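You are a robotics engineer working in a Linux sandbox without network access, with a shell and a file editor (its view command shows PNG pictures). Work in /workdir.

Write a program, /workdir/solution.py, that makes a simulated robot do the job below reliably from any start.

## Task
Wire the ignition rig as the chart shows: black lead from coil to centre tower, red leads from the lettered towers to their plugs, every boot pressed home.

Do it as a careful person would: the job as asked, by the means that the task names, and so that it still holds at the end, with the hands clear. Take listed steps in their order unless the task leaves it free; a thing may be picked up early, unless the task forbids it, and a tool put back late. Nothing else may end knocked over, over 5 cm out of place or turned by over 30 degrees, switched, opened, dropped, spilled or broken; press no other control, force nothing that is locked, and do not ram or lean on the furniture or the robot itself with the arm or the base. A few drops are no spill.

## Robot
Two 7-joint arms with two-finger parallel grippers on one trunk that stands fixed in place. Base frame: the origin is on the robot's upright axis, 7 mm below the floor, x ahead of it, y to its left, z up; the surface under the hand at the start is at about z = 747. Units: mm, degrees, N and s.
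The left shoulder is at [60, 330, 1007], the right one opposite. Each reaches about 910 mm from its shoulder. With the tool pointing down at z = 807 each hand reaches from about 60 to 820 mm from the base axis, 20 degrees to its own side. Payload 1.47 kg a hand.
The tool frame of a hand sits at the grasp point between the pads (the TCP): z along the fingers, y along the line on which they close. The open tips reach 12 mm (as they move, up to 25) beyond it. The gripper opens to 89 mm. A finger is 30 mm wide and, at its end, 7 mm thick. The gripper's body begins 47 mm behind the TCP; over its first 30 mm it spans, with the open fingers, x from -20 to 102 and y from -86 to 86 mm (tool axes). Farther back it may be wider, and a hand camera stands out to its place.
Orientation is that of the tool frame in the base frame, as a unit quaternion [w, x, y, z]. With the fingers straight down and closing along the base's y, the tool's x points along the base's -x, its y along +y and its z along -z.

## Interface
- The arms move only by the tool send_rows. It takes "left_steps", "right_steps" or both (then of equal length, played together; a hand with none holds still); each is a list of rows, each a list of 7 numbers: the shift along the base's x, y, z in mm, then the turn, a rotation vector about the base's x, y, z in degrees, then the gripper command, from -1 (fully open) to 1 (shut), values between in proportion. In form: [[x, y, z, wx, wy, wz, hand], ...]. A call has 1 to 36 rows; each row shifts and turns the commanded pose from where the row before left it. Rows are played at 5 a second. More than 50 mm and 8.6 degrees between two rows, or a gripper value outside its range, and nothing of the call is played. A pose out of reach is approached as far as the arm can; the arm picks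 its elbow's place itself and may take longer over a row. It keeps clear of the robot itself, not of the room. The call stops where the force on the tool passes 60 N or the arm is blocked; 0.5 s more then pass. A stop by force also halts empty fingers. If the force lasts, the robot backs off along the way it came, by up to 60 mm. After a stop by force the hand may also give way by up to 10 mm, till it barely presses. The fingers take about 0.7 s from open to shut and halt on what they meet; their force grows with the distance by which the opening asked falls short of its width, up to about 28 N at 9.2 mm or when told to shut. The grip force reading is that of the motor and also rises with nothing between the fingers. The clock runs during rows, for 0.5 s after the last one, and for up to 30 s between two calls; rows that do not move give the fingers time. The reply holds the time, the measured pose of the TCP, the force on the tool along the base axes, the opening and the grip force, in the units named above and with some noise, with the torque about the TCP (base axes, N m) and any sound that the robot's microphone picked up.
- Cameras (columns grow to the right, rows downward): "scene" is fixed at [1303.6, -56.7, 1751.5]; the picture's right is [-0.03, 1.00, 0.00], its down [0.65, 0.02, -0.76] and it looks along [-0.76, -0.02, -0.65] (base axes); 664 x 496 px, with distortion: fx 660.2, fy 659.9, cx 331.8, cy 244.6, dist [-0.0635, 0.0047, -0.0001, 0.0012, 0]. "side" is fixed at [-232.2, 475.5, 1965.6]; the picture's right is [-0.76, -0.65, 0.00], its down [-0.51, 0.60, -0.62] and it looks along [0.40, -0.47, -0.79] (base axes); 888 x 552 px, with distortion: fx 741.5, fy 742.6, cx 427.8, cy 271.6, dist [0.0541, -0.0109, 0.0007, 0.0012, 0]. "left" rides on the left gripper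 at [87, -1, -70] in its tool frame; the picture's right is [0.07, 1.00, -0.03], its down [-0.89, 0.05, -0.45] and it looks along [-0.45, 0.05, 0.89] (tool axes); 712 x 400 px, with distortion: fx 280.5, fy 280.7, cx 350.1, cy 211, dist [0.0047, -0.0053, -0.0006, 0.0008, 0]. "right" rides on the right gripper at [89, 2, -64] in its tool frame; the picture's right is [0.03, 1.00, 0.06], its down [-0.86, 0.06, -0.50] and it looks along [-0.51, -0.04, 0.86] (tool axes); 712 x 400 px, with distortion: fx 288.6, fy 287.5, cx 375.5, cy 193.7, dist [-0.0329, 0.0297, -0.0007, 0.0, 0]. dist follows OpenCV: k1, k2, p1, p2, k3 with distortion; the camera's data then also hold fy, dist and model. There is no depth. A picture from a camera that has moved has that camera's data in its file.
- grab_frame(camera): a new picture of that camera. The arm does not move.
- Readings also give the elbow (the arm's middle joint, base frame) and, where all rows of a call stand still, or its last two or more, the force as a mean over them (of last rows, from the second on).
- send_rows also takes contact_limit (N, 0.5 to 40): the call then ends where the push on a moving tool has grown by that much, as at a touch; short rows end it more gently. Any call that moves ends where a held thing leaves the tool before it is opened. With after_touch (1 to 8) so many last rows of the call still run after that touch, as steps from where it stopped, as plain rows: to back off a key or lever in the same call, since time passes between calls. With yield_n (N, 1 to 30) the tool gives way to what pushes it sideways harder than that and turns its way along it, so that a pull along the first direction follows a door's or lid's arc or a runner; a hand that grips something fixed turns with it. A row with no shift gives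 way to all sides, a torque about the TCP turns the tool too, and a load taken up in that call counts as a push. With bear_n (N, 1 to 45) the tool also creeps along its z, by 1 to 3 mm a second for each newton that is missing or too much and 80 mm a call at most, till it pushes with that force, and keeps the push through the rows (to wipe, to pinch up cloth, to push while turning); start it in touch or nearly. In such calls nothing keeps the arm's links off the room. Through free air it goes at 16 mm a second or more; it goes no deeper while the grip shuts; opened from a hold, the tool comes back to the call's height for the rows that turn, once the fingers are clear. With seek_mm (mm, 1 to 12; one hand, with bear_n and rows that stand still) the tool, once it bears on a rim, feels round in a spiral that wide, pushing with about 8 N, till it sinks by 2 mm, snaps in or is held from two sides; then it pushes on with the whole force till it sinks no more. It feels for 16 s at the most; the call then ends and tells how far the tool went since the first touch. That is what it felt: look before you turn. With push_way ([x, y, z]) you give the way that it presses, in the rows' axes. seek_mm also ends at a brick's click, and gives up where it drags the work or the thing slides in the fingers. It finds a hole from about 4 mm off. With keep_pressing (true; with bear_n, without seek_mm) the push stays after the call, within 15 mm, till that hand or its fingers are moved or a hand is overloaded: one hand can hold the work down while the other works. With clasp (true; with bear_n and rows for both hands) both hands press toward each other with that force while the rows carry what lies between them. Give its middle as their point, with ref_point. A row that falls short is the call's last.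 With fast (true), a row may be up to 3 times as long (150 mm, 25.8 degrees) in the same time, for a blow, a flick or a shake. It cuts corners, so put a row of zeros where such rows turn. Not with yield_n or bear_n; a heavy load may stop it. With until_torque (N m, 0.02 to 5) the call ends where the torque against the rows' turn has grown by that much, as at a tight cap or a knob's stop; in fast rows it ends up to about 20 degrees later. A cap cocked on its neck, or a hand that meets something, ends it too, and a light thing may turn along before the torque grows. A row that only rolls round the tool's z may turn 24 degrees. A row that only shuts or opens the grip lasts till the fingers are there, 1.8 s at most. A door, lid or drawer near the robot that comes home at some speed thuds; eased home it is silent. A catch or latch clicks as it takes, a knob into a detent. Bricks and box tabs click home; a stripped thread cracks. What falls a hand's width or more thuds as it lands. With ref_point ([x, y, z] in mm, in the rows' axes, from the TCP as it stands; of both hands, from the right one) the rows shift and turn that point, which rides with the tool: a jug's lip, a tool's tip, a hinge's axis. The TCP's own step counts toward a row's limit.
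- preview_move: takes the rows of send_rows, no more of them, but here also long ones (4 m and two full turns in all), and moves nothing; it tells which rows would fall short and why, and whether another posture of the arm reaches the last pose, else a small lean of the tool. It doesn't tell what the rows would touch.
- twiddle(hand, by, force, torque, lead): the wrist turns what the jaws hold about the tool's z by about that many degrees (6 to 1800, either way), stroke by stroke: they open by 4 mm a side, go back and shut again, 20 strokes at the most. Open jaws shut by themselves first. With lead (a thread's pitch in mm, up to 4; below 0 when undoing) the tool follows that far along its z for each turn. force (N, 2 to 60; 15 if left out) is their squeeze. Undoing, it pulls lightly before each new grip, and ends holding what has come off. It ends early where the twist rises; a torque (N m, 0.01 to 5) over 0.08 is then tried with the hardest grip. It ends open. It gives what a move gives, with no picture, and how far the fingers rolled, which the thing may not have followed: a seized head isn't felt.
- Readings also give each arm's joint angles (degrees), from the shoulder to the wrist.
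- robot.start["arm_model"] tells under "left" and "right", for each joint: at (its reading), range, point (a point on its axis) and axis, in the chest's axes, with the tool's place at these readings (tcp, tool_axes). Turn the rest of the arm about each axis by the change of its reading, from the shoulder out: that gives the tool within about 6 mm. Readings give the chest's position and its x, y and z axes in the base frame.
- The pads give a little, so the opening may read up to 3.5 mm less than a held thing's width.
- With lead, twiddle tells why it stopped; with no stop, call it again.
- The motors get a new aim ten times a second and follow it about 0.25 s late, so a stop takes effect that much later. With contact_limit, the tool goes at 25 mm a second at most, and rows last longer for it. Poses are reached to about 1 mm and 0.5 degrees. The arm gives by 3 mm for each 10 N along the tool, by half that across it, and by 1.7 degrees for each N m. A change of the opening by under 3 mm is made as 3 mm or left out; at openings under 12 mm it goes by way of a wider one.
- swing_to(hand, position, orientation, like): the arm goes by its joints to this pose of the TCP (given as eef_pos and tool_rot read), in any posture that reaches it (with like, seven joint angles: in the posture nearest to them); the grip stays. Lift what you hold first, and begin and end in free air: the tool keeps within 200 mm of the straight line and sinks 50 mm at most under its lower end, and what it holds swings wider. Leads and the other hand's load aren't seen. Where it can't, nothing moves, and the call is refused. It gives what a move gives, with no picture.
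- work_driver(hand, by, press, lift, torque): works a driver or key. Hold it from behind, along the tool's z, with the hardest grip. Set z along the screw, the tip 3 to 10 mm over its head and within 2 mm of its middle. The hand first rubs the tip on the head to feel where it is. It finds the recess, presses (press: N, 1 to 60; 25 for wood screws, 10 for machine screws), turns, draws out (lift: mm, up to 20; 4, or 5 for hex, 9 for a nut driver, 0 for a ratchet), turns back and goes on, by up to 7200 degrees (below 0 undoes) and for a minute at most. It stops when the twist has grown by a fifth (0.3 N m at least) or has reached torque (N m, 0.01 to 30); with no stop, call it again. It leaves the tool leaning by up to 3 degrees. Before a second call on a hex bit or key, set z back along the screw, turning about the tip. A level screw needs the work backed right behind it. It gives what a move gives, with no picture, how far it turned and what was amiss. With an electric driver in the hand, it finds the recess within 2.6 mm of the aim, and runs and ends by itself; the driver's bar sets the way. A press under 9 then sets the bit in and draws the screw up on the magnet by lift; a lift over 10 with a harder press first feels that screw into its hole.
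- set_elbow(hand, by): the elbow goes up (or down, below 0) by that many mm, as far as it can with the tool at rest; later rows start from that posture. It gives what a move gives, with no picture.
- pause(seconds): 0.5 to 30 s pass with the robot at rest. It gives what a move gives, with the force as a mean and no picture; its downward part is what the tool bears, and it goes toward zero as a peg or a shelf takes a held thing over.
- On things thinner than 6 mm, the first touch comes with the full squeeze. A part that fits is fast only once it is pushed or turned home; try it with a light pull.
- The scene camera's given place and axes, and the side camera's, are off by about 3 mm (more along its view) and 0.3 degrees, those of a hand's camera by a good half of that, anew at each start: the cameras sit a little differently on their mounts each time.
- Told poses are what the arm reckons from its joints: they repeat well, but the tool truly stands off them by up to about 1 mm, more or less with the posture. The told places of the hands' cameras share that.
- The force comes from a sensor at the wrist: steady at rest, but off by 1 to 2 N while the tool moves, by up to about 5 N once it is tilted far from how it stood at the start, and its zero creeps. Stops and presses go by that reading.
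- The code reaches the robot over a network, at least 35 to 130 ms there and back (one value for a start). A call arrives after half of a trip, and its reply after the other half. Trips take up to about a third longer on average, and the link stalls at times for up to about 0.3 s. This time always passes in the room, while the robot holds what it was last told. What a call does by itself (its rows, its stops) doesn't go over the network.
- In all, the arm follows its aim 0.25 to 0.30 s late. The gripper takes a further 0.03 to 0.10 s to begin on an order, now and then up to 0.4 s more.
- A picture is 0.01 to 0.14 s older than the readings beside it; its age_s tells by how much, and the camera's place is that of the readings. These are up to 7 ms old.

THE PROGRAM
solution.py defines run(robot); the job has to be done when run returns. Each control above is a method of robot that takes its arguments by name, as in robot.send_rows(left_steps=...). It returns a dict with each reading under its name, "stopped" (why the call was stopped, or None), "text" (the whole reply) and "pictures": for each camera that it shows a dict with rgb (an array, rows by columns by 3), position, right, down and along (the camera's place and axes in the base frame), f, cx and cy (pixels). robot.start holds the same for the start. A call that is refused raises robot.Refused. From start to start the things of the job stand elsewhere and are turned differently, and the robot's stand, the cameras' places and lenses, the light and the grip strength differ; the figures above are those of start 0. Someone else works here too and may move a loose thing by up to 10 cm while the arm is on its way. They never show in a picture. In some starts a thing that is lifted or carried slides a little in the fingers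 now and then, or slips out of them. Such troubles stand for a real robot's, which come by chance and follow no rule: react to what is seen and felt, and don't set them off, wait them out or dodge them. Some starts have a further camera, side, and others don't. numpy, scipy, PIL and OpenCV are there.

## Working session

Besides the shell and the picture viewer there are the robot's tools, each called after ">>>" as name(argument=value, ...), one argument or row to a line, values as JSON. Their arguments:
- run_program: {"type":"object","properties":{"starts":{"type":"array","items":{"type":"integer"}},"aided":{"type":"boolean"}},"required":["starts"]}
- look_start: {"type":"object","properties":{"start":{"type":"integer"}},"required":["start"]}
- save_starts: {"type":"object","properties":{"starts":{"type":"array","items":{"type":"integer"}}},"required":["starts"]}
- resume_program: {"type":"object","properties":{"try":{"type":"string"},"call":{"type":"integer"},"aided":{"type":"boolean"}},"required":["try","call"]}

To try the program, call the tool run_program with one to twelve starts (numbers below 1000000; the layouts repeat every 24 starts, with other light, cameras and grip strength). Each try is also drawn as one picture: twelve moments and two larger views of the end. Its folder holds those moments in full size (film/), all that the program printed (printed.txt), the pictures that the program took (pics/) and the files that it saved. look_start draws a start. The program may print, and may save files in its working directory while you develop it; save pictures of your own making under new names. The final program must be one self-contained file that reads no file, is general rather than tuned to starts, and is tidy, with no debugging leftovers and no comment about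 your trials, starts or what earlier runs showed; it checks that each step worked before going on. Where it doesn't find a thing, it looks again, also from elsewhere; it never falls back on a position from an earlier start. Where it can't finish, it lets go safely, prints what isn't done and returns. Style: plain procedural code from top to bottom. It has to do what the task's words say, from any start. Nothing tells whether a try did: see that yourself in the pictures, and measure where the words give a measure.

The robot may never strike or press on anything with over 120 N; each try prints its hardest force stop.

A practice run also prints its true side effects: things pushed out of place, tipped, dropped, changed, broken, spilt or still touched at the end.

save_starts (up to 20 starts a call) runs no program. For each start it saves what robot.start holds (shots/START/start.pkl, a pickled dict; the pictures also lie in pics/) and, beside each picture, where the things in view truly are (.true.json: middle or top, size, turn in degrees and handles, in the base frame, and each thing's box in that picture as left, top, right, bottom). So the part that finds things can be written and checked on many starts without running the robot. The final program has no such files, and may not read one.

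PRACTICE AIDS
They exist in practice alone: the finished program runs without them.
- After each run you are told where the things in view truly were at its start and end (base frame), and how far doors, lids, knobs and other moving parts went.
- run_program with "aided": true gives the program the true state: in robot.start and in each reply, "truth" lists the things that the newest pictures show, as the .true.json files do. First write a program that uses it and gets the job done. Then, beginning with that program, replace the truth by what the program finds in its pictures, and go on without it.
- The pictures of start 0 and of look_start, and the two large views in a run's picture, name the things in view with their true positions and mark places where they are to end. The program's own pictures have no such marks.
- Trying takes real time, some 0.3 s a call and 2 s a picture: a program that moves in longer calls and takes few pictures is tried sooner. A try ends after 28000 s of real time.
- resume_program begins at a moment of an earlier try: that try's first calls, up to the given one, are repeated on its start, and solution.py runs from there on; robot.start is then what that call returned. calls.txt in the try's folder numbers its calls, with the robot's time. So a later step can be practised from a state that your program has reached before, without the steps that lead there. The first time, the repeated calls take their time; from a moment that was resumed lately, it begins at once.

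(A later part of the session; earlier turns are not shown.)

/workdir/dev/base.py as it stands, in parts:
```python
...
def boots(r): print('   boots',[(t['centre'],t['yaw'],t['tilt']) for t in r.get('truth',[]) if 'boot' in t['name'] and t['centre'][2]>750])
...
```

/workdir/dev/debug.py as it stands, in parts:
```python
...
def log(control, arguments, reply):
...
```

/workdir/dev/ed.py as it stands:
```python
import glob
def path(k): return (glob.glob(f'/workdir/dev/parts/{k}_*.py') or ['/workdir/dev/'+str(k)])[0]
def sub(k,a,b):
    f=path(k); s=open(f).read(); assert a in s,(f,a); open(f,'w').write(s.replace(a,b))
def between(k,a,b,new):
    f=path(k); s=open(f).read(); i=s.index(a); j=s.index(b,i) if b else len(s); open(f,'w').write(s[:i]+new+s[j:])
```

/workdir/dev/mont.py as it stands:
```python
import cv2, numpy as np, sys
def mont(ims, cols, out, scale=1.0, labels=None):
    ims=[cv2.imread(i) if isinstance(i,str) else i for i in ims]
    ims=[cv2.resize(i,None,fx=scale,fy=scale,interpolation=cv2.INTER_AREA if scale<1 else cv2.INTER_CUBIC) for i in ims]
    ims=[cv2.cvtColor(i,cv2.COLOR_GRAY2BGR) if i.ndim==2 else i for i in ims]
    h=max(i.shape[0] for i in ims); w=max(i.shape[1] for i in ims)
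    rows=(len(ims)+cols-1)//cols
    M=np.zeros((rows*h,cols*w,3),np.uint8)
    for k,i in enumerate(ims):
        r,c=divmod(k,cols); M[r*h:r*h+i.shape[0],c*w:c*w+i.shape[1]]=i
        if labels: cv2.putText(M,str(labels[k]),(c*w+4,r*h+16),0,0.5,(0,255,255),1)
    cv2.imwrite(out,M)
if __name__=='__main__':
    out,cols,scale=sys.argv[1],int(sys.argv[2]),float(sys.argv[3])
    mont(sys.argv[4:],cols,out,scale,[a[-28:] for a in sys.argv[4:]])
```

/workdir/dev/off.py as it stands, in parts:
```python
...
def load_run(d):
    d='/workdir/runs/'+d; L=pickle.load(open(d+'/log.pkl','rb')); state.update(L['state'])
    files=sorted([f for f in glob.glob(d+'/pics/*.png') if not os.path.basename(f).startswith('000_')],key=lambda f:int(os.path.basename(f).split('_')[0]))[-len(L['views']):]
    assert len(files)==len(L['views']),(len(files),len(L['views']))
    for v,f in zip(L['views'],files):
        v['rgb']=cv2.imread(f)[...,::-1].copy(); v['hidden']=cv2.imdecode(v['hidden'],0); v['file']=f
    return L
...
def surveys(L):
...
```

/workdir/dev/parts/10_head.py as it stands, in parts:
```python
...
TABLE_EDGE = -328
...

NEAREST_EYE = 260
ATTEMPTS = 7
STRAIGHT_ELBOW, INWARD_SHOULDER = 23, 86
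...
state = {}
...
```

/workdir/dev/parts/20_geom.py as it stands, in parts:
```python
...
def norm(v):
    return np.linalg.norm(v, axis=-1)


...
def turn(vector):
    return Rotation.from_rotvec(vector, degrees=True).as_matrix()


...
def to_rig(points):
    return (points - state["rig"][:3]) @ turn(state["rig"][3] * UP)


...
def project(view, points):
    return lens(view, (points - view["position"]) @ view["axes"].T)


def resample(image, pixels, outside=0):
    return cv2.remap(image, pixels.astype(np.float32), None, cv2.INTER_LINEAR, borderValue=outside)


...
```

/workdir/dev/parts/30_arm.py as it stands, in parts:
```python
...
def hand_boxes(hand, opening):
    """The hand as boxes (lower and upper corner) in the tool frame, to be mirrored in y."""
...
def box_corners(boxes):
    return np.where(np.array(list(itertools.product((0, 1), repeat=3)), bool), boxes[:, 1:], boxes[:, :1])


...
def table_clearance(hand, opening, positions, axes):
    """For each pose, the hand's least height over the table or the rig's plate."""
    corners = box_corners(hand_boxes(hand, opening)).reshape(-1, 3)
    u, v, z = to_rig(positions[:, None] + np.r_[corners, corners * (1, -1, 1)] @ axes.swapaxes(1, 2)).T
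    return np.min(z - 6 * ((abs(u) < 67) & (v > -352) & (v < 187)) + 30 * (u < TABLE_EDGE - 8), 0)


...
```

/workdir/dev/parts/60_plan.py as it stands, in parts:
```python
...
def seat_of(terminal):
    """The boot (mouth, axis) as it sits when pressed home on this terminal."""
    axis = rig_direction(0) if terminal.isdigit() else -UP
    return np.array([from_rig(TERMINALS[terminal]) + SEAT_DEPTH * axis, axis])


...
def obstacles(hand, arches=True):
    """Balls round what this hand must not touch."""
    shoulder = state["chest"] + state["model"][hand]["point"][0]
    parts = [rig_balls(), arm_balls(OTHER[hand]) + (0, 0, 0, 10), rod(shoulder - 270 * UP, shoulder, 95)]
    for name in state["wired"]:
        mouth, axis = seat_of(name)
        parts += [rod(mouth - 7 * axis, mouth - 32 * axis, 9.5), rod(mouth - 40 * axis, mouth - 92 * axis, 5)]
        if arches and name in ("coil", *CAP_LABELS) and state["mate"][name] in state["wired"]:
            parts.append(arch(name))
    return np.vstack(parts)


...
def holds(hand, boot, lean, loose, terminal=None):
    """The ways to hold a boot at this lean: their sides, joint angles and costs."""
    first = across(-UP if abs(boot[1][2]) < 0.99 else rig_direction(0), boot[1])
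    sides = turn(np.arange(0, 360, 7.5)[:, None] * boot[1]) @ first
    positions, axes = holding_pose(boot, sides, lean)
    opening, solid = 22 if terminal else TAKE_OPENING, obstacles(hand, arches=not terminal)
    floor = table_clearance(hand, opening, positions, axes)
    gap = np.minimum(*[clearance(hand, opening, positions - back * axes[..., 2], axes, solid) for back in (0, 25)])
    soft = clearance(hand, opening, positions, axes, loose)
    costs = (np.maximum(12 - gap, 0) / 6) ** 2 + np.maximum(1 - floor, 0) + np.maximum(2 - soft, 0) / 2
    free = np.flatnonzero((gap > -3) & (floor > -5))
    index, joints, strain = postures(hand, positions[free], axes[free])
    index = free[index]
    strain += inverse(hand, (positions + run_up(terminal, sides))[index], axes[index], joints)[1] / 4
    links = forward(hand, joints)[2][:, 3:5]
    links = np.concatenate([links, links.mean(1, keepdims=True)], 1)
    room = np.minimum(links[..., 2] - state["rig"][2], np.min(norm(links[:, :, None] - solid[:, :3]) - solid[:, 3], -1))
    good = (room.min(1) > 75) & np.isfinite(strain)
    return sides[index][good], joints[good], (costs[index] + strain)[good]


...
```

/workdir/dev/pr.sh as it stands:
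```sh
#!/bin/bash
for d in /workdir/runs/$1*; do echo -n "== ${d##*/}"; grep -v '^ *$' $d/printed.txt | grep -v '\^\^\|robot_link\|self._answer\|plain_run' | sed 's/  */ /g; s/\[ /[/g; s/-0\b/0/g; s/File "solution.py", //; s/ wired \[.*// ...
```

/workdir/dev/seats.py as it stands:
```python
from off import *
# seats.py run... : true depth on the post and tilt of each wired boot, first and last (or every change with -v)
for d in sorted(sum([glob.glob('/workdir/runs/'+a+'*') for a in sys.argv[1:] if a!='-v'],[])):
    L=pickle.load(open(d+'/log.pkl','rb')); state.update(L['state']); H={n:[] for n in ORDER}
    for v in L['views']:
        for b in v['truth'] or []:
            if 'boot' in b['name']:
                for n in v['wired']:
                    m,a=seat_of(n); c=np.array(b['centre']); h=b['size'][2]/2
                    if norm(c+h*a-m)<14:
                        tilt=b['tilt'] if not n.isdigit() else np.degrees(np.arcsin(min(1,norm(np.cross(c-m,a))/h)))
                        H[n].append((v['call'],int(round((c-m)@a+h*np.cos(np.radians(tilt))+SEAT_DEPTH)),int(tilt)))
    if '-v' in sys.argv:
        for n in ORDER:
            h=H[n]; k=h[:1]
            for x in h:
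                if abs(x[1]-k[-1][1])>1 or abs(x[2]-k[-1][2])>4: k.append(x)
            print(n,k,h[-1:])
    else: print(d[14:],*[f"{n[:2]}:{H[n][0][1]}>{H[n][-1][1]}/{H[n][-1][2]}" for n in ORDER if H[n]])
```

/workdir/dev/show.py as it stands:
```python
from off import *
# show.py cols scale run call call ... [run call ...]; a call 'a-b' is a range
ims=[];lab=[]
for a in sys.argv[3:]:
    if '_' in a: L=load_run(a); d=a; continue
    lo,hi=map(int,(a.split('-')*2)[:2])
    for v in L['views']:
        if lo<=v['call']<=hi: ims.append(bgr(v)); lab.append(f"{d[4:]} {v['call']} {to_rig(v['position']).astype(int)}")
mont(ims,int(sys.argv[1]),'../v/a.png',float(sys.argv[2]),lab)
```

>>> run_program(
  starts=[1010,1014,1015,1023,1024,1021,1029],
  aided=true,
)

```text
start 1010: the program ran to its end; ended at 896 s after 625 calls; force stops 0; side effects: none; picture: runs/021_start1010/film.png
truly, at the start (base frame, mm): black ignition lead middle [527.0, 36.0, 739.0]; black lead boot middle [520.0, 181.0, 743.0], turned -4.0 degrees; black lead boot middle [517.0, -106.0, 743.0], turned -19.0 degrees; red ignition lead middle [335.0, -37.0, 739.0]; red lead boot middle [351.0, 218.0, 743.0], turned -5.0 degrees; red lead boot middle [299.0, -289.0, 743.0], turned -13.0 degrees; red ignition lead middle [370.0, -49.0, 739.0]; red lead boot middle [379.0, 205.0, 743.0], turned 1.0 degrees; red lead boot middle [332.0, -300.0, 743.0], turned -6.0 degrees; red ignition lead middle [398.0, -118.0, 739.0]; red lead boot middle [409.0, 138.0, 743.0], turned -3.0 degrees; red lead boot middle [382.0, -373.0, 743.0], turned -3.0 degrees; red ignition lead middle [426.0, -132.0, 739.0]; red lead boot middle [487.0, 111.0, 743.0], turned -27.0 degrees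; red lead boot middle [439.0, -382.0, 743.0], turned 21.0 degrees
truly, at the end (base frame, mm): black ignition lead middle [630.0, 77.0, 949.0]; black lead boot middle [629.0, 143.0, 869.0], turned -52.0 degrees; black lead boot middle [621.0, 18.0, 876.0], turned -67.0 degrees; red ignition lead middle [533.0, -129.0, 880.0]; red lead boot middle [643.0, -8.0, 865.0], turned 84.0 degrees; red lead boot middle [569.0, -268.0, 785.0], turned 83.0 degrees; red ignition lead middle [545.0, -77.0, 869.0]; red lead boot middle [647.0, 42.0, 865.0], turned -7.0 degrees; red lead boot middle [572.0, -213.0, 784.0], turned 90.0 degrees; red ignition lead middle [501.0, -78.0, 881.0]; red lead boot middle [595.0, -5.0, 865.0], turned 53.0 degrees; red lead boot middle [576.0, -159.0, 784.0], turned -97.0 degrees; red ignition lead middle [509.0, -33.0, 888.0]; red lead boot middle [598.0, 45.0, 865.0], turned -21.0 degrees; red lead boot middle [579.0, -104.0, 784.0], turned 89.0 degrees

start 1014: the program ran to its end; ended at 1051 s after 738 calls; force stops 0; side effects: none; picture: runs/021_start1014/film.png
truly, at the start (base frame, mm): black ignition lead middle [448.0, 5.0, 742.0]; black lead boot middle [477.0, 152.0, 741.0], turned -11.0 degrees; black lead boot middle [403.0, -138.0, 742.0], turned 169.0 degrees; red ignition lead middle [349.0, 9.0, 737.0]; red lead boot middle [317.0, 262.0, 741.0], turned 5.0 degrees; red lead boot middle [380.0, -244.0, 741.0], turned 2.0 degrees; red ignition lead middle [449.0, 25.0, 737.0]; red lead boot middle [387.0, 272.0, 741.0], turned 12.0 degrees; red lead boot middle [532.0, -216.0, 741.0], turned 26.0 degrees; red ignition lead middle [418.0, -168.0, 737.0]; red lead boot middle [373.0,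 84.0, 741.0], turned 10.0 degrees; red lead boot middle [458.0, -420.0, 741.0], turned 10.0 degrees; red ignition lead middle [442.0, -72.0, 737.0]; red lead boot middle [379.0, 176.0, 741.0], turned 14.0 degrees; red lead boot middle [493.0, -321.0, 741.0], turned 9.0 degrees
truly, at the end (base frame, mm): black ignition lead middle [592.0, 95.0, 947.0]; black lead boot middle [576.0, 157.0, 867.0], turned 4.0 degrees; black lead boot middle [589.0, 32.0, 874.0], turned -119.0 degrees; red ignition lead middle [529.0, -75.0, 867.0]; red lead boot middle [611.0, 60.0, 863.0], turned 10.0 degrees; red lead boot middle [580.0, -204.0, 783.0], turned 97.0 degrees; red ignition lead middle [529.0, -125.0, 878.0]; red lead boot middle [615.0, 10.0, 863.0], turned 160.0 degrees; red lead boot middle [586.0, -259.0, 783.0], turned -84.0 degrees; red ignition lead middle [488.0, -84.0, 882.0]; red lead boot middle [567.0, 5.0, 863.0], turned 53.0 degrees; red lead boot middle [574.0, -150.0, 782.0], turned -86.0 degrees; red ignition lead middle [499.0, -40.0, 888.0]; red lead boot middle [562.0, 54.0, 863.0], turned -21.0 degrees; red lead boot middle [568.0, -96.0, 782.0], turned 104.0 degrees

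start 1015: the program ran to its end; ended at 1021 s after 739 calls; force stops 0; side effects: none; picture: runs/021_start1015/film.png
truly, at the start (base frame, mm): black ignition lead middle [464.0, 94.0, 736.0]; black lead boot middle [452.0, 244.0, 740.0], turned -4.0 degrees; black lead boot middle [509.0, -48.0, 740.0], turned 27.0 degrees; red ignition lead middle [328.0, -28.0, 736.0]; red lead boot middle [267.0, 221.0, 740.0], turned 13.0 degrees; red lead boot middle [384.0, -277.0, 740.0], turned 13.0 degrees; red ignition lead middle [353.0, 34.0, 736.0]; red lead boot middle [280.0, 279.0, 740.0], turned 15.0 degrees; red lead boot middle [405.0, -216.0, 740.0], turned 9.0 degrees; red ignition lead middle [396.0, -50.0, 736.0]; red lead boot middle [344.0, 201.0, 740.0], turned 8.0 degrees; red lead boot middle [438.0, -302.0, 740.0], turned 6.0 degrees; red ignition lead middle [464.0, -110.0, 736.0]; red lead boot middle [395.0, 133.0, 740.0], turned 13.0 degrees; red lead boot middle [527.0, -356.0, 740.0], turned 8.0 degrees
truly, at the end (base frame, mm): black ignition lead middle [595.0, 149.0, 948.0]; black lead boot middle [574.0, 209.0, 867.0], turned -33.0 degrees; black lead boot middle [600.0, 87.0, 875.0], turned -73.0 degrees; red ignition lead middle [553.0, -79.0, 877.0]; red lead boot middle [628.0, 67.0, 863.0], turned 99.0 degrees; red lead boot middle [626.0, -203.0, 782.0], turned 98.0 degrees; red ignition lead middle [550.0, -25.0, 866.0]; red lead boot middle [619.0, 116.0, 863.0], turned 12.0 degrees; red lead boot middle [614.0, -150.0, 781.0], turned 101.0 degrees; red ignition lead middle [510.0, -41.0, 882.0]; red lead boot middle [580.0, 58.0, 863.0], turned 11.0 degrees; red lead boot middle [603.0, -96.0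, 781.0], turned 104.0 degrees; red ignition lead middle [503.0, 3.0, 884.0]; red lead boot middle [571.0, 106.0, 863.0], turned -18.0 degrees; red lead boot middle [591.0, -43.0, 781.0], turned 104.0 degrees

start 1023: the program ran to its end; ended at 758 s after 540 calls; force stops 0; side effects: none; picture: runs/021_start1023/film.png
truly, at the start (base frame, mm): black ignition lead middle [431.0, 83.0, 749.0]; black lead boot middle [411.0, 233.0, 750.0], turned 10.0 degrees; black lead boot middle [445.0, -67.0, 750.0], turned -175.0 degrees; red ignition lead middle [259.0, -54.0, 745.0]; red lead boot middle [265.0, 203.0, 750.0], turned -1.0 degrees; red lead boot middle [230.0, -306.0, 750.0], turned -30.0 degrees; red ignition lead middle [298.0, 50.0, 745.0]; red lead boot middle [305.0, 307.0, 750.0], turned -2.0 degrees; red lead boot middle [288.0, -207.0, 750.0], turned -1.0 degrees; red ignition lead middle [334.0, -15.0, 745.0]; red lead boot middle [328.0, 242.0, 750.0], turned 1.0 degrees; red lead boot middle [336.0, -272.0, 750.0], turned 1.0 degrees; red ignition lead middle [425.0, 127.0, 745.0]; red lead boot middle [465.0, 381.0, 750.0], turned -9.0 degrees; red lead boot middle [382.0, -127.0, 750.0], turned -9.0 degrees; wiring chart middle [761.0, -187.0, 883.0], turned -96.0 degrees
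truly, at the end (base frame, mm): black ignition lead middle [558.0, 160.0, 960.0]; black lead boot middle [547.0, 223.0, 878.0], turned 7.0 degrees; black lead boot middle [547.0, 98.0, 887.0], turned -140.0 degrees; red ignition lead middle [466.0, -63.0, 898.0]; red lead boot middle [569.0, 72.0, 874.0], turned 84.0 degrees; red lead boot middle [506.0, -190.0, 792.0], turned 79.0 degrees; red ignition lead middle [473.0, -2.0, 879.0]; red lead boot middle [571.0, 123.0, 874.0], turned -6.0 degrees; red lead boot middle [507.0, -136.0, 791.0], turned 86.0 degrees; red ignition lead middle [432.0, -7.0, 892.0]; red lead boot middle [521.0, 74.0, 874.0], turned 15.0 degrees; red lead boot middle [508.0, -81.0, 791.0], turned 87.0 degrees; red ignition lead middle [434.0, 40.0, 895.0]; red lead boot middle [522.0, 124.0, 874.0], turned -18.0 degrees; red lead boot middle [508.0, -26.0, 791.0], turned 90.0 degrees

start 1024: the program ran to its end; ended at 932 s after 675 calls; force stops 0; side effects: none; picture: runs/021_start1024/film.png
truly, at the start (base frame, mm): black ignition lead middle [580.0, -42.0, 745.0]; black lead boot middle [510.0, 92.0, 745.0], turned 25.0 degrees; black lead boot middle [631.0, -184.0, 746.0], turned 4.0 degrees; red ignition lead middle [539.0, -146.0, 742.0]; red lead boot middle [415.0, 78.0, 745.0], turned 15.0 degrees; red lead boot middle [660.0, -373.0, 745.0], turned -151.0 degrees; red ignition lead middle [475.0, -2.0, 745.0]; red lead boot middle [389.0, 238.0, 745.0], turned 24.0 degrees; red lead boot middle [520.0, -254.0, 745.0], turned 1.0 degrees; red ignition lead middle [519.0, -133.0, 740.0]; red lead boot middle [463.0, 118.0, 745.0], turned 12.0 degrees; red lead boot middle [570.0, -385.0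, 745.0], turned 12.0 degrees; red ignition lead middle [574.0, 0.0, 740.0]; red lead boot middle [479.0, 239.0, 745.0], turned 21.0 degrees; red lead boot middle [665.0, -241.0, 745.0], turned 20.0 degrees
truly, at the end (base frame, mm): black ignition lead middle [693.0, 123.0, 955.0]; black lead boot middle [669.0, 183.0, 873.0], turned -31.0 degrees; black lead boot middle [699.0, 61.0, 881.0], turned -58.0 degrees; red ignition lead middle [645.0, -91.0, 855.0]; red lead boot middle [727.0, 42.0, 869.0], turned -127.0 degrees; red lead boot middle [727.0, -229.0, 785.0], turned -79.0 degrees; red ignition lead middle [611.0, -73.0, 891.0]; red lead boot middle [679.0, 31.0, 869.0], turned 20.0 degrees; red lead boot middle [702.0, -123.0, 786.0], turned 100.0 degrees; red ignition lead middle [644.0, -59.0, 855.0]; red lead boot middle [715.0, 91.0, 869.0], turned 10.0 degrees; red lead boot middle [715.0, -176.0, 786.0], turned 100.0 degrees; red ignition lead middle [604.0, -23.0, 890.0]; red lead boot middle [668.0, 79.0, 868.0], turned -6.0 degrees; red lead boot middle [690.0, -69.0, 786.0], turned 103.0 degrees

start 1021: the program ran to its end; ended at 921 s after 586 calls; force stops 0; side effects: none; picture: runs/021_start1021/film.png
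truly, at the start (base frame, mm): black ignition lead middle [494.0, 128.0, 751.0]; black lead boot middle [502.0, 279.0, 755.0], turned -7.0 degrees; black lead boot middle [472.0, -21.0, 755.0], turned -15.0 degrees; red ignition lead middle [318.0, -101.0, 750.0]; red lead boot middle [327.0, 155.0, 755.0], turned 4.0 degrees; red lead boot middle [301.0, -356.0, 755.0], turned -2.0 degrees; red ignition lead middle [364.0, 57.0, 754.0]; red lead boot middle [406.0, 291.0, 756.0], turned -149.0 degrees; red lead boot middle [211.0, -137.0, 745.0], turned -56.0 degrees; red ignition lead middle [369.0, -53.0, 750.0]; red lead boot middle [401.0, 203.0, 755.0], turned -8.0 degrees; red lead boot middle [335.0, -308.0, 755.0], turned -7.0 degrees; red ignition lead middle [475.0, -43.0, 753.0]; red lead boot middle [582.0, 181.0, 763.0], turned 139.0 degrees; red lead boot middle [463.0, -293.0, 755.0], turned 9.0 degrees; wiring chart middle [749.0, -341.0, 888.0], turned -109.0 degrees
truly, at the end (base frame, mm): black ignition lead middle [596.0, 83.0, 967.0]; black lead boot middle [599.0, 144.0, 883.0], turned -45.0 degrees; black lead boot middle [584.0, 20.0, 892.0], turned -84.0 degrees; red ignition lead middle [306.0, -99.0, 750.0]; red lead boot middle [314.0, 157.0, 755.0], turned -3.0 degrees; red lead boot middle [301.0, -355.0, 755.0], turned -3.0 degrees; red ignition lead middle [361.0, 58.0, 754.0]; red lead boot middle [437.0, 298.0, 756.0], turned 171.0 degrees; red lead boot middle [324.0, -194.0, 755.0], turned -1.0 degrees; red ignition lead middle [356.0, 26.0, 751.0]; red lead boot middle [311.0, 279.0, 755.0], turned 12.0 degrees; red lead boot middle [362.0, -230.0, 755.0], turned 175.0 degrees; red ignition lead middle [448.0, -30.0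, 763.0]; red lead boot middle [561.0, 177.0, 764.0], turned 116.0 degrees; red lead boot middle [518.0, -208.0, 796.0], turned 82.0 degrees

start 1029: the program ran to its end; ended at 1323 s after 942 calls; force stops 0; side effects: none; picture: runs/021_start1029/film.png
truly, at the start (base frame, mm): black ignition lead middle [482.0, 103.0, 743.0]; black lead boot middle [493.0, 244.0, 746.0], turned 2.0 degrees; black lead boot middle [474.0, -41.0, 746.0], turned -1.0 degrees; red ignition lead middle [248.0, -98.0, 742.0]; red lead boot middle [267.0, 156.0, 746.0], turned -5.0 degrees; red lead boot middle [224.0, -352.0, 746.0], turned -5.0 degrees; red ignition lead middle [380.0, 80.0, 742.0]; red lead boot middle [357.0, 331.0, 746.0], turned 13.0 degrees; red lead boot middle [354.0, -171.0, 746.0], turned -11.0 degrees; red ignition lead middle [468.0, 38.0, 753.0]; red lead boot middle [471.0, 289.0, 746.0], turned -10.0 degrees; red lead boot middle [526.0, -200.0, 797.0], turned 57.0 degrees; red ignition lead middle [398.0, -84.0, 742.0]; red lead boot middle [403.0, 170.0, 746.0], turned -1.0 degrees; red lead boot middle [389.0, -339.0, 746.0], turned 0.0 degrees; wiring chart middle [784.0, -244.0, 870.0], turned -82.0 degrees
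truly, at the end (base frame, mm): black ignition lead middle [565.0, 71.0, 948.0]; black lead boot middle [566.0, 139.0, 871.0], turned -49.0 degrees; black lead boot middle [556.0, 15.0, 878.0], turned -133.0 degrees; red ignition lead middle [464.0, -131.0, 883.0]; red lead boot middle [577.0, -12.0, 867.0], turned 79.0 degrees; red lead boot middle [501.0, -271.0, 789.0], turned 78.0 degrees; red ignition lead middle [436.0, -83.0, 886.0]; red lead boot middle [529.0, -8.0, 867.0], turned 0.0 degrees; red lead boot middle [509.0, -162.0, 788.0], turned 88.0 degrees; red ignition lead middle [436.0, -37.0, 882.0]; red lead boot middle [533.0, 42.0, 867.0], turned -99.0 degrees; red lead boot middle [514.0, -107.0, 788.0], turned 85.0 degrees; red ignition lead middle [477.0, -81.0, 857.0]; red lead boot middle [582.0, 38.0, 867.0], turned -2.0 degrees; red lead boot middle [505.0, -216.0, 787.0], turned 95.0 degrees
```

```bash
cd /workdir/dev; ./pr.sh 021 x 250; python3 seats.py 021
```

```text
== 021_start1010 rig [620 18 733 -3] 0.59 99 chart [1 3 4 2] 87 bl 0.86 0.80 0.45 
221 2 r85 c-2 [-38 -122 47] s0.24 m13 e28Looking again: the boot is not where it was seen.
241 2 r85 c23 [-219 -429 6] s0.86 m2 e2 sh0 w16(-1,-2,2) w16(0,0,0) d9 17N@0 ! seated coil 0.63 
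289 3 r85 c25 [-268 -360 7] s0.86 m1 e2 sh0 w16(0,-1,0) w16(0,-3,6) d9 18N@1 ! seated coil 0.64 
392 C l45 c6 [-283 120 8] s0.86 m3 e1 sh0 w17(-1,1,-4) w17(-1,1,-2) d8 23N@2 ! seated centre 0.62 
450 B l45 c11 [-257 181 10] s0.70 m1 e2 sh5 sh0 sh0 w17(-1,0,-1) w17(-2,0,1) d9 21N@2 ! seated centre 0.63 
514 D l45 c4 [-214 219 8] s0.86 m2 e1 sh0 w17(0,-2,1) REFUSED left [35 -7 -6 139 -3 35 138] [45 5 0 143 47 -18 147] [503 40 910] : it found no way there; nothing moved rows: None 0 [-57 -35 97 134 106 16 108] w17(-1,-1,1) d8 23N@1 ! 
567 A l45 c2 [-143 270 9] s0.85 m1 e1 sh0 w17(0,-1,-1) w17(0,-2,2) d7 18N@1 ! seated centre 0.55Every boot is home.
END clock 896.1 cpu 101
== 021_start1014 rig [588 32 731 5] 0.58 102 chart [1 3 4 2] 87 bl 0.82 0.79 0.00 
342 4 r70 c38 ASIDE147 [-119 -123 8] sh6 !! 349 send_rows right stopped in row 5 (right hand): the held thing left the tool; the comma w0(61,-14,11)Looking again: the lead has slipped in the right hand.
376 4 r55 c40 ASIDE187 [-123 -84 8] sh1 w6(97,-7,20)Looking again: the lead has to be laid aside first.
411 4 r85 c-13 [-40 -174 70] s0.51 m3 e7 sh0 w17(3,6,-15) w17(3,5,-14) d-4 d3 36N@9 ! 2>none 
478 C r45 c4 [-170 165 10] s0.85 m2 e2 sh0 w17(-1,0,-2) w17(-1,0,-2) d8 17N@2 ! seated C 0.60 
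538 B l45 c9 [-302 155 9] s0.85 m1 e1 sh1 w17(-1,0,-1) w17(-1,-1,3) d9 18N@1 ! seated 4 0.59 seated C 0.62 
591 D l45 c4 [-236 220 10] s0.57 m3 e3 sh0 w18(1,1,-4) REFUSED left [44 -9 -13 139 7 43 141] [50 3 0 146 57 -21 143] [473 46 907] : it found no way there; nothing moved rows: None 1 [-51 -9 94 152 23 -16 176] w17(1,0,1) d4 19N@-1 ! seated C 0.60 
646 A l45 c3 [-265 290 9] s0.84 m2 e1 sh1 w16(0,2,-4) !! 660 swing_to left stopped (left hand): the held thing left the tool; the commanded pose thudLooking again: the left arm was stopped: stopped (left hand): the held thing left the tool; the comma
 seated C 0.56 seated B 0.63 
681 A l45 c3 [-239 284 8] s0.84 m2 e1 sh0 w16(-2,0,-1) w16(-1,0,0) d9 19N@2 ! seated centre 0.53 seated C 0.51Every boot is home.
END clock 1051.1 cpu 109
== 021_start1015 rig [599 87 730 11] 0.52 108 chart [1 3 4 2] 84 bl 0.93 0.89 0.00 
385 C r45 c6 [-288 124 8] s0.87 m2 e1 sh5 sh0 sh0 w16(0,34,-1) !! 410 swing_to right stopped (right hand): the held thing left the tool; the commanded pose Looking again: the right arm was stopped: stopped (right hand): the held thing left the tool; 
 2>none 
430 C r45 c13 [-287 114 8] s0.87 m2 e2 sh0 w17(-1,0,-1) w17(-1,0,-3) d6 19N@1 ! 2>none 
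490 B l45 c11 [-254 179 9] s0.57 m3 e2 sh7 sh0 sh0 !! 512 send_rows left stopped in row 4 (left hand): the held thing left the tool; the comman w0(2,35,-3)Looking again: the lead has slipped in the left hand.
532 B l85 c19 ASIDE109 [-254 69 8] sh1Looking again: the fingers caught no single lead.
556 B l45 c20 [-255 170 8] s0.78 m3 e2 sh4 sh0 sh0 w18(-2,-1,0) w18(-1,-2,3) d7 18N@1 ! 
619 D l45 c7 [-209 208 11] s0.56 m3 e2 sh4 sh0 sh-1 w18(-1,2,-6) REFUSED left [38 -11 -10 142 4 41 137] [46 1 0 148 60 -22 142] [484 89 907] : it found no way there; nothing moved rows: None 1 [-46 -10 85 154 26 -16 176] w17(-1,1,-3) d6 18N@1 ! 
683 A l45 c3 [-150 247 8] s0.87 m2 e2 sh0 w17(-1,0,-1) w17(-1,-2,2) d10 20N@1 !Every boot is home.
END clock 1021.2 cpu 112
== 021_start1021 rig [583 20 745 -7] 0.67 98 chart [1 3 4 2] 85 bl 0.82 0.74 0.00 
94 centre r45 c1 [-173 -86 41] s0.92 m1 e2 sh0 w19(1,2,-3) w18(1,-2,0) d8 12N@0 ! w19(2,1,0) d4 12N@-2 ! 
162 1 r85 c-20 [-366 -223 -3] s0.81 m2 e1 sh23 sh16 sh25 sh7 sh10Looking again: the fingers caught no single lead.
208 1 r85 c-11 [-365 -222 -2] s0.81 m3 e1 sh23 sh17 sh25 sh6 sh9Looking again: the fingers caught no single lead.
257 1 l55 c-4 ASIDE117 [-286 -138 8] sh1 w6(111,36,-21)Looking again: the lead has to be laid aside first.
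380 3 r85 c-17 [-38 -124 52] s0.41 m12 e16Looking again: the boot is not where it was seen.
446 4 r85 c-14 [-39 -180 51] s0.39 m13 e15Looking again: the boot is not where it was seen.
466 4 r85 c-3 [-40 -180 51] s0.39 m14 e15Looking again: the boot is not where it was seen.
486 4 r85 c-17 [-38 -124 50] s0.42 m11 e16Looking again: the boot is not where it was seen.
506 4 r85 c-8 [-38 -125 51] s0.40 m12 e14Looking again: the boot is not where it was seen.
526 4 r70 c-2 ASIDE67 [-103 -121 41] sh0 !! 532 send_rows right pop w6(92,5,-6)Looking again: the lead has to be laid aside first.
 seated 1 0.00Looking again: the boot on 1 has come off.
570 1 r85 c0 ASIDE67 [-102 -180 29] sh1 !! 576 send_rows right pop w6(93,1,-5)Looking again: the lead has to be laid aside first.
Giving up: no attempt worked.
Not done: 1, 4, C, B, D, A.
END clock 920.8 cpu 162
== 021_start1023 rig [545 99 739 0] 0.67 93 chart [1 3 4 2] 85 bl 0.86 0.85 0.00 
69 coil l45 c2 [-140 154 10] s0.91 m2 e4 sh1 w18(2,3,-5) bl 0.91 0.39 0.33 
92 centre r45 c1 [-208 -90 51] s0.93 m4 e4 sh-1 w18(2,3,-3) w18(3,2,-2) d2 d7 14N@-3 ! w18(2,3,-4) d-3 d10 5N@-3 ! REFUSED right [62 15 8 94 -36 57 75] [66 -1 21 119 -52 49 112] [190 201 1034] : it found no way there; nothing moved rows: None 3 [71 -
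160 1 r85 c11 [-163 -251 7] s0.88 m2 e1 sh0 w18(-1,1,-3) w18(-1,0,0) d12 5N@0 ! REFUSED right [63 15 7 94 -36 57 74] [66 -1 21 119 -52 49 112] [190 201 1034] : it found no way there; nothing moved rows: None 6 [72 -1 14 118 -52 50 110] 
202 2 r85 c18 [-203 -398 6] s0.87 m4 e1 sh0 w18(-1,0,-2) w18(-2,1,-3) d8 10N@0 ! REFUSED right [63 15 7 94 -36 57 74] [66 -1 21 119 -52 49 112] [190 201 1034] : it found no way there; nothing moved rows: None 5 [72 -1 14 118 -52 50 111] 
248 3 r70 c21 [-253 -333 7] s0.87 m4 e1 sh-1 w18(-1,0,-2) w18(-2,1,-3) d6 12N@0 ! REFUSED right [64 16 6 93 -35 57 74] [66 -1 21 119 -52 49 112] [190 201 1034] : it found no way there; nothing moved rows: None 2 [73 -1 14 119 -53 50 111] 
444 D l45 c5 [-210 225 9] s0.87 m1 e1 sh0 w18(-1,0,-2) REFUSED left [37 -24 -6 162 34 12 127] [57 -6 0 153 81 -28 131] [423 101 917] : it found no way there; nothing moved rows: None 1 [-8 -20 59 162 49 -11 167] w18(0,-2,3) d10 7N@1 ! 
488 A l45 c2 [-89 291 9] s0.86 m2 e1 sh-1 w19(0,1,-4) w19(1,-2,0) d6 11N@-1 !Every boot is home.
END clock 758.0 cpu 85
== 021_start1024 rig [697 60 734 12] 0.6 92 chart [1 3 4 2] 85 bl 0.88 0.85 0.52 
272 3 r85 c-15 [-38 -126 53] s0.40 m13 e14Looking again: the boot is not where it was seen.
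455 B l45 c10 [-215 162 8] s0.74 m2 e2 sh4 sh0 sh0 w18(-2,0,-1) w18(-3,-1,2) d11 13N@3 ! 2>none 
516 D r85 c22 ASIDE289 [-280 -156 40] sh1 w6(-222,125,-155)Looking again: the lead has to be laid aside first.
550 D r45 c4 [-185 247 8] s0.64 m1 e2 sh4 sh1 sh0 w18(-4,1,-2) w18(-5,-2,3) d10 19N@4 ! 
619 A l45 c2 [-132 268 8] s0.87 m1 e2 sh0 w18(-2,1,-4) w18(-2,0,0) d8 19N@2 !Every boot is home.
END clock 931.9 cpu 106
== 021_start1029 rig [556 14 736 -4] 0.47 86 chart [1 3 4 2] 87 bl 0.88 0.58 0.00 
94 centre r45 c1 [-285 -97 83] s0.92 m1 e2 sh0 w16(2,3,-2) w16(0,-1,1) d7 16N@1 ! w16(1,2,0) d2 d9 12N@0 ! 
164 1 r55 c-11 [0 -234 62] s0.67 m6 e2 sh0 w16(0,1,-2) w16(1,1,-3) d8 13N@0 ! 
301 4 r85 c29 [-47 -181 50] s0.24 m4 e36Looking again: the boot is not where it was seen.
321 4 r85 c-12 [-43 -126 52] s0.31 m16 e19Looking again: the boot is not where it was seen.
340 4 r70 c32 [-301 -413 8] s0.86 m1 e1 sh1 w16(-1,-1,0)Looking again: the grip is too shallow to press with.
376 4 r85 c-5 [-40 -127 52] s0.28 m19 e26Looking again: the boot is not where it was seen.
396 4 r70 c4 ASIDE67 [-105 -113 41] sh-1 w6(124,39,-15)F34Looking again: the lead has to be laid aside first.
 !! 404 send_rows right pop seated 1 0.04Looking again: the boot on 1 has come off.
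487 4 r85 c22 [-47 -126 49] s0.30 m24 e21Looking again: the boot is not where it was seen.
507 4 r85 c-12 [-39 -181 49] s0.29 m19 e26Looking again: the boot is not where it was seen.
527 4 r85 c-7 [-44 -126 51] s0.28 m26 e8Looking again: the boot is not where it was seen.
546 4 r85 c-4 [-43 -181 48] s0.28 m23 e22Looking again: the boot is not where it was seen.
566 4 r70 c2 ASIDE67 [-102 -117 39] sh0 !! 572 send_rows right pop w6(94,-3,0)Looking again: the lead has to be laid aside first.
 seated 1 0.03Looking again: the boot on 1 has come off.
656 4 r85 c-13 [-39 -126 51] s0.32 m22 e9Looking again: the boot is not where it was seen.
781 B l45 c11 [-179 144 7] s0.68 m4 e2 sh6 sh6 sh6 sh0 sh0 w16(-2,0,-1) w16(-1,-1,3) d9 12N@2 ! 
843 D l45 c4 [-221 201 6] s0.87 m4 e1 sh0 w16(-1,-1,-1) REFUSED left [43 -15 -9 146 3 37 135] [55 -1 0 150 62 -21 139] [438 37 913] : it found no way there; nothing moved rows: None 1 [-18 -10 65 156 24 -16 176] w16(-4,-2,4) d11 14N@4 ! 
892 A l45 c2 [-132 301 6] s0.87 m4 e1 sh0 w16(-1,-1,-1) w16(-1,-1,0) d11 10N@1 !Every boot is home.
END clock 1322.7 cpu 220
021_start1010 co:15>15/1 ce:16>16/1 1:14>14/3 2:15>15/3 3:14>14/3 4:15>15/0 C:15>15/3 B:15>15/1 D:15>15/0 A:15>15/1
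021_start1014 co:15>15/1 ce:16>16/1 1:15>14/5 2:14>14/4 3:14>15/1 4:15>15/1 C:14>14/5 B:15>15/1 D:15>15/1 A:15>15/1
021_start1015 co:14>14/0 ce:14>14/1 1:13>13/3 2:14>14/3 3:14>14/3 4:15>15/1 C:14>14/4 B:14>14/1 D:14>14/3 A:14>14/1
021_start1021 co:15>15/1 ce:14>14/0 1:13>13/3 2:14>13/7 3:14>14/3
021_start1023 co:14>14/2 ce:13>13/3 1:13>13/2 2:13>13/2 3:13>13/2 4:13>12/1 C:14>14/7 B:14>14/1 D:14>14/1 A:14>14/1
021_start1024 co:14>14/0 ce:14>14/3 1:13>13/2 2:14>13/2 3:14>14/2 4:13>13/4 C:14>14/2 B:14>14/3 D:14>14/2 A:15>15/1
021_start1029 co:15>15/2 ce:16>16/2 1:15>15/2 2:15>14/1 3:16>15/5 4:15>15/3 C:15>15/6 B:15>15/3 D:15>15/1 A:15>15/0
```

```bash
cd /workdir/dev; awk '$1>=163 && $1<=184' ../runs/021_start1021/moves.txt | sed 's/  */ /g; s/{}//' | cut -c1-200; python3 show.py 3 0.7 021_start1021 163-190 021_start1014 342-350 376-385 411-422
```

```text
163 t=251.2 swing_to right [ 54.3 -13.5 2.4 116.5 -10.5 77.2 13.5]  -> [319.0, -10.3, 1059.6] F[0.2, 0.2, -0.1] w88.3 q[ 52 -13 3 116 -10 76 13] 
164 t=253.1 swing_to right [ 57.7 -13.4 2.8 115.1 -8.9 87. -37.6]  -> [276.3, -25.0, 1058.3] F[-0.4, 0.0, 0.0] w88.3 q[ 58 -13 2 115 -9 87 -37] 
165 t=254.9 swing_to right [ 61.2 -12.5 3.4 114. -7.1 96.2 -88.5]  -> [233.8, -39.3, 1056.9] F[0.0, -0.1, -0.1] w88.3 q[ 60 -12 4 113 -7 96 -88] 
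166 t=256.8 swing_to right [ 64.8 -11.1 4.2 113.1 -5.1 104.6 -139. ]  -> [190.5, -54.1, 1054.8] F[-0.3, 0.2, 0.3] w88.3 q[ 65 -10 3 113 -5 104 -139] 
167 t=258.3 swing_to right [ 64.4 13.2 3.9 129.2 -5.7 74.3 -136.4]  -> [189.8, -56.1, 813.3] F[-0.2, 0.2, 0.1] w88.3 q[ 63 13 5 129 -5 74 -136] 
168 t=259.2 send_rows right [0. 0. 0. 0. 0. 0.]  -> [190.0, -55.9, 813.6] F[-0.4, 0.4, 0.1] w88.3 q[ 63 13 5 129 -5 74 -136] 
170 t=261.2 send_rows right [ 46.3 -66.2 39.6 0. 0. 0. ]  -> [235.8, -122.1, 852.8] F[-0.5, 0.5, -0.4] w88.3 q[ 57 1 1 136 -10 77 -144] 
172 t=262.9 send_rows right [0. 0. 0. 0. 0. 0.]  -> [235.8, -121.9, 852.8] F[-0.5, 0.5, -0.3] w26.2 q[ 57 1 1 136 -10 77 -144] 
173 t=264.8 swing_to right [ 66.1 17.1 21.5 141.8 -36.4 73.4 -95.4]  -> [175.4, -109.3, 775.6] F[-0.2, 0.5, -0.2] w26.2 q[ 64 17 23 141 -36 73 -95] 
174 t=266.3 send_rows right [ 19.3 -20.7 -20.8 0.3 0.1 -0.1] {'contact_limit': 12} -> [182.6, -117.2, 768.9] F[-0.3, 0.5, -0.1] w26.2 q[ 64 17 22 142 -38 72 -94] 
176 t=267.3 send_rows right [-11.9 12.8 13.3 0. 0. 0. ]  -> [170.5, -104.6, 781.8] F[-0.3, 0.4, -0.1] w26.2 q[ 65 16 23 140 -35 75 -95] 
177 t=268.4 send_rows right [0. 0. 0. 0. 0. 0.]  -> [170.1, -104.4, 781.9] F[-0.5, 0.5, -0.3] w0.0 q[ 65 16 23 140 -35 75 -95] 
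178 t=269.5 send_rows right [-22.2 -36.7 -11.9 0.2 -0.2 -0. ]  -> [148.7, -141.0, 770.2] F[-0.4, 0.6, -0.3] w0.0 q[ 65 14 25 147 -34 71 -91] 
179 t=270.8 send_rows right [ 12.8 -14.7 -15.4 -0.3 0.4 0.1] {'contact_limit': 12} -> [153.4, -146.2, 764.3] F[-0.5, 0.3, -0.2] w0.0 q[ 65 15 25 148 -35 69 -90] 
180 t=271.7 send_rows right [-7.6 8.8 0.1 -0.2 0.3 0.1]  -> [145.2, -137.6, 764.5] F[-0.3, 0.3, -0.3] w0.0 q[ 66 16 25 146 -34 70 -90] 
181 t=272.6 send_rows right [ 14.2 -14.3 -15.2 -0.1 -0.2 0.1] {'contact_limit': 12} -> [145.4, -137.8, 764.5] F[-0.2, 0.2, -0.4] w0.0 q[ 65 16 25 146 -34 70 -90] 
182 t=273.5 send_rows right [ 4.6 -7.1 11. -0.1 -0.2 0.1]  -> [149.5, -144.9, 775.4] F[-0.5, 0.4, -0.1] w0.0 q[ 65 13 26 148 -33 71 -92] 
183 t=275.4 send_rows right [ 14.1 -14.6 -15.1 0.3 -0.3 0.1] {'contact_limit': 12} -> [160.0, -155.2, 764.6] F[-0.6, 0.4, -0.3] w0.0 q[ 64 13 25 150 -36 69 -91] 
184 t=276.6 send_rows right [0. 0. 0. 0. 0. 0.]  -> [162.1, -158.6, 768.0] F[5.2, -7.9, 15.4] w44.2 q[ 64 12 25 151 -36 69 -92] 
```

View /workdir/v/a.png

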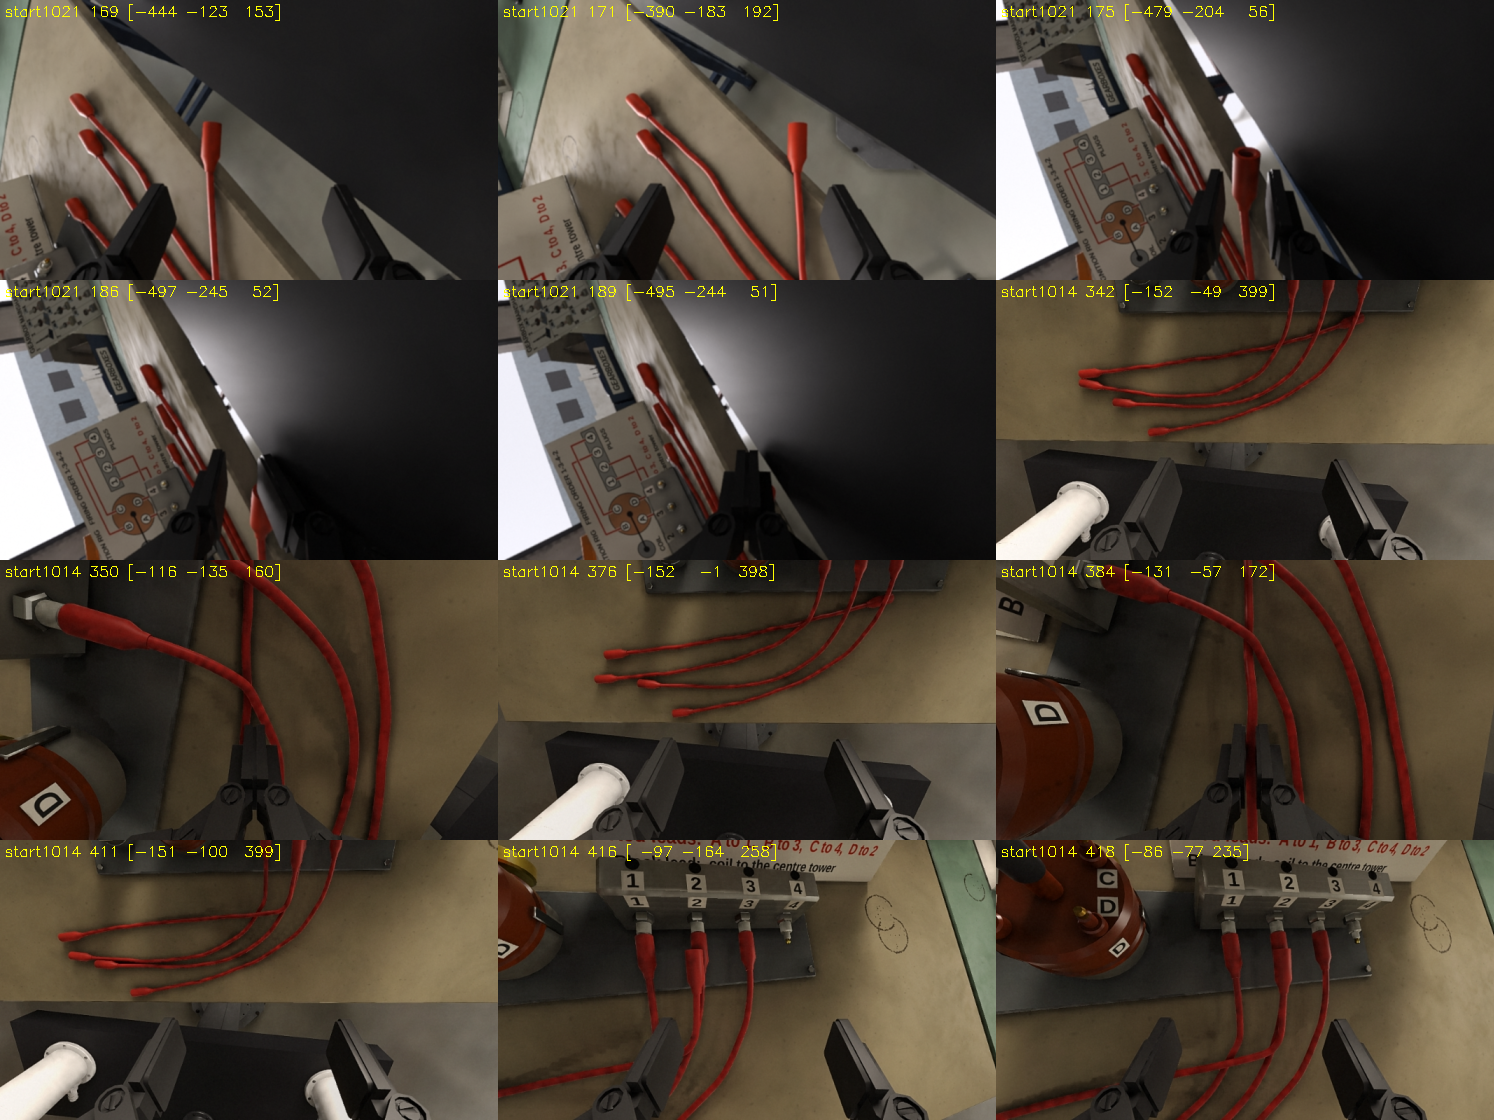

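```bash
cd /workdir/dev; python3 - <<'E'
from ed import *
sub(50,'''    for name in state["wired"]:
        scores[norm((boots - seat_of(name)).swapaxes(1, 2) @ (1, -20)) < 25] = 0
''','''    for mouth, axis in map(seat_of, state["wired"]):
        offsets = boots[:, 0] - 20 * boots[:, 1] - mouth
        scores[norm(offsets - np.clip(offsets @ axis, -75, 0)[:, None] * axis) < 13] = 0
''')
sub(30,'''    """For each pose, the hand's least height over the table or the rig's plate."""
    corners = box_corners(hand_boxes(hand, opening)).reshape(-1, 3)
    u, v, z = to_rig(positions[:, None] + np.r_[corners, corners * (1, -1, 1)] @ axes.swapaxes(1, 2)).T
    return np.min(z - 6 * ((abs(u) < 67) & (v > -352) & (v < 187)) + 30 * (u < TABLE_EDGE - 8), 0)
''','''    """For each pose, the hand's least height over the table, the rig's plate or the robot's own deck."""
    corners = box_corners(hand_boxes(hand, opening)).reshape(-1, 3)
    corners = positions[:, None] + np.r_[corners, corners * (1, -1, 1)] @ axes.swapaxes(1, 2)
    u, v, z = to_rig(corners).T
    heights = z - 6 * ((abs(u) < 67) & (v > -352) & (v < 187)) + 30 * (u < TABLE_EDGE - 8)
    return np.min(np.where(corners.T[0] < DECK_FRONT, corners.T[2] - DECK_TOP, heights), 0)
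''')
sub(10,'NEAREST_EYE = 260\n','DECK_FRONT, DECK_TOP = 180, 760\nNEAREST_EYE = 260\n')
sub(60,'''    sides = turn(np.arange(0, 360, 7.5)[:, None] * boot[1]) @ first
''','''    rolls = np.arange(-180, 180, 7.5)
    sides = turn(rolls[:, None] * boot[1]) @ first
''')
sub(60,'''    free = np.flatnonzero((gap > -3)''','''    costs += 0 if terminal else (rolls / 50) ** 2
    free = np.flatnonzero((gap > -3)''')
E
./pr.sh 021_start1014 all 130 | sed -n 4,6p; python3 - <<'E'
exec(open('/workdir/dev/off.py').read())
L=load_run('021_start1014'); print([g[-1]['call'] for g in surveys(L)])
# deck edge
S=surveys(L)[0]
for v in S:
    r=v['rgb'].mean(-1); out=[]
    for z in (700,720,740,760):
        xs=np.arange(100,230,1.); p=project(v,np.c_[xs,0*xs-280,0*xs+z]); val=resample(r.astype(np.float32),p[None])[0]; hid=resample(v['hidden'],p[None],1)[0]
        out.append(int(xs[np.argmax(np.log(val[4:]+3)-np.log(val[:-4]+3))+2]) if not hid.any() else None)
    print(v['position'].astype(int),out)
E
```

```text
181 1 r85 c14 [-130 -365 8] s0.87 m1 e2 sh0 w16(-1,0,0) w16(0,-1,0) d9 19N@0 ! 
235 2 r85 c16 [-180 -457 9] s0.84 m1 e1 sh0 w16(0,0,-1) w16(0,-1,0) d9 19N@1 ! 
289 3 r85 c19 [-236 -275 8] s0.86 m2 e1 sh0 w16(-1,0,-1) w16(0,-1,0) d9 18N@1 ! 
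[79, 181, 235, 289, 342, 376, 411, 476, 538, 591, 646, 681, 735]
[ 441  -32 1128] [None, None, None, None]
[ 463 -230 1128] [178, None, None, None]
[ 295 -167 1128] [None, None, None, None]
[ 281  -19 1128] [None, None, None, None]
[ 258  209 1128] [None, None, None, None]
[ 425  146 1128] [None, None, None, None]
```

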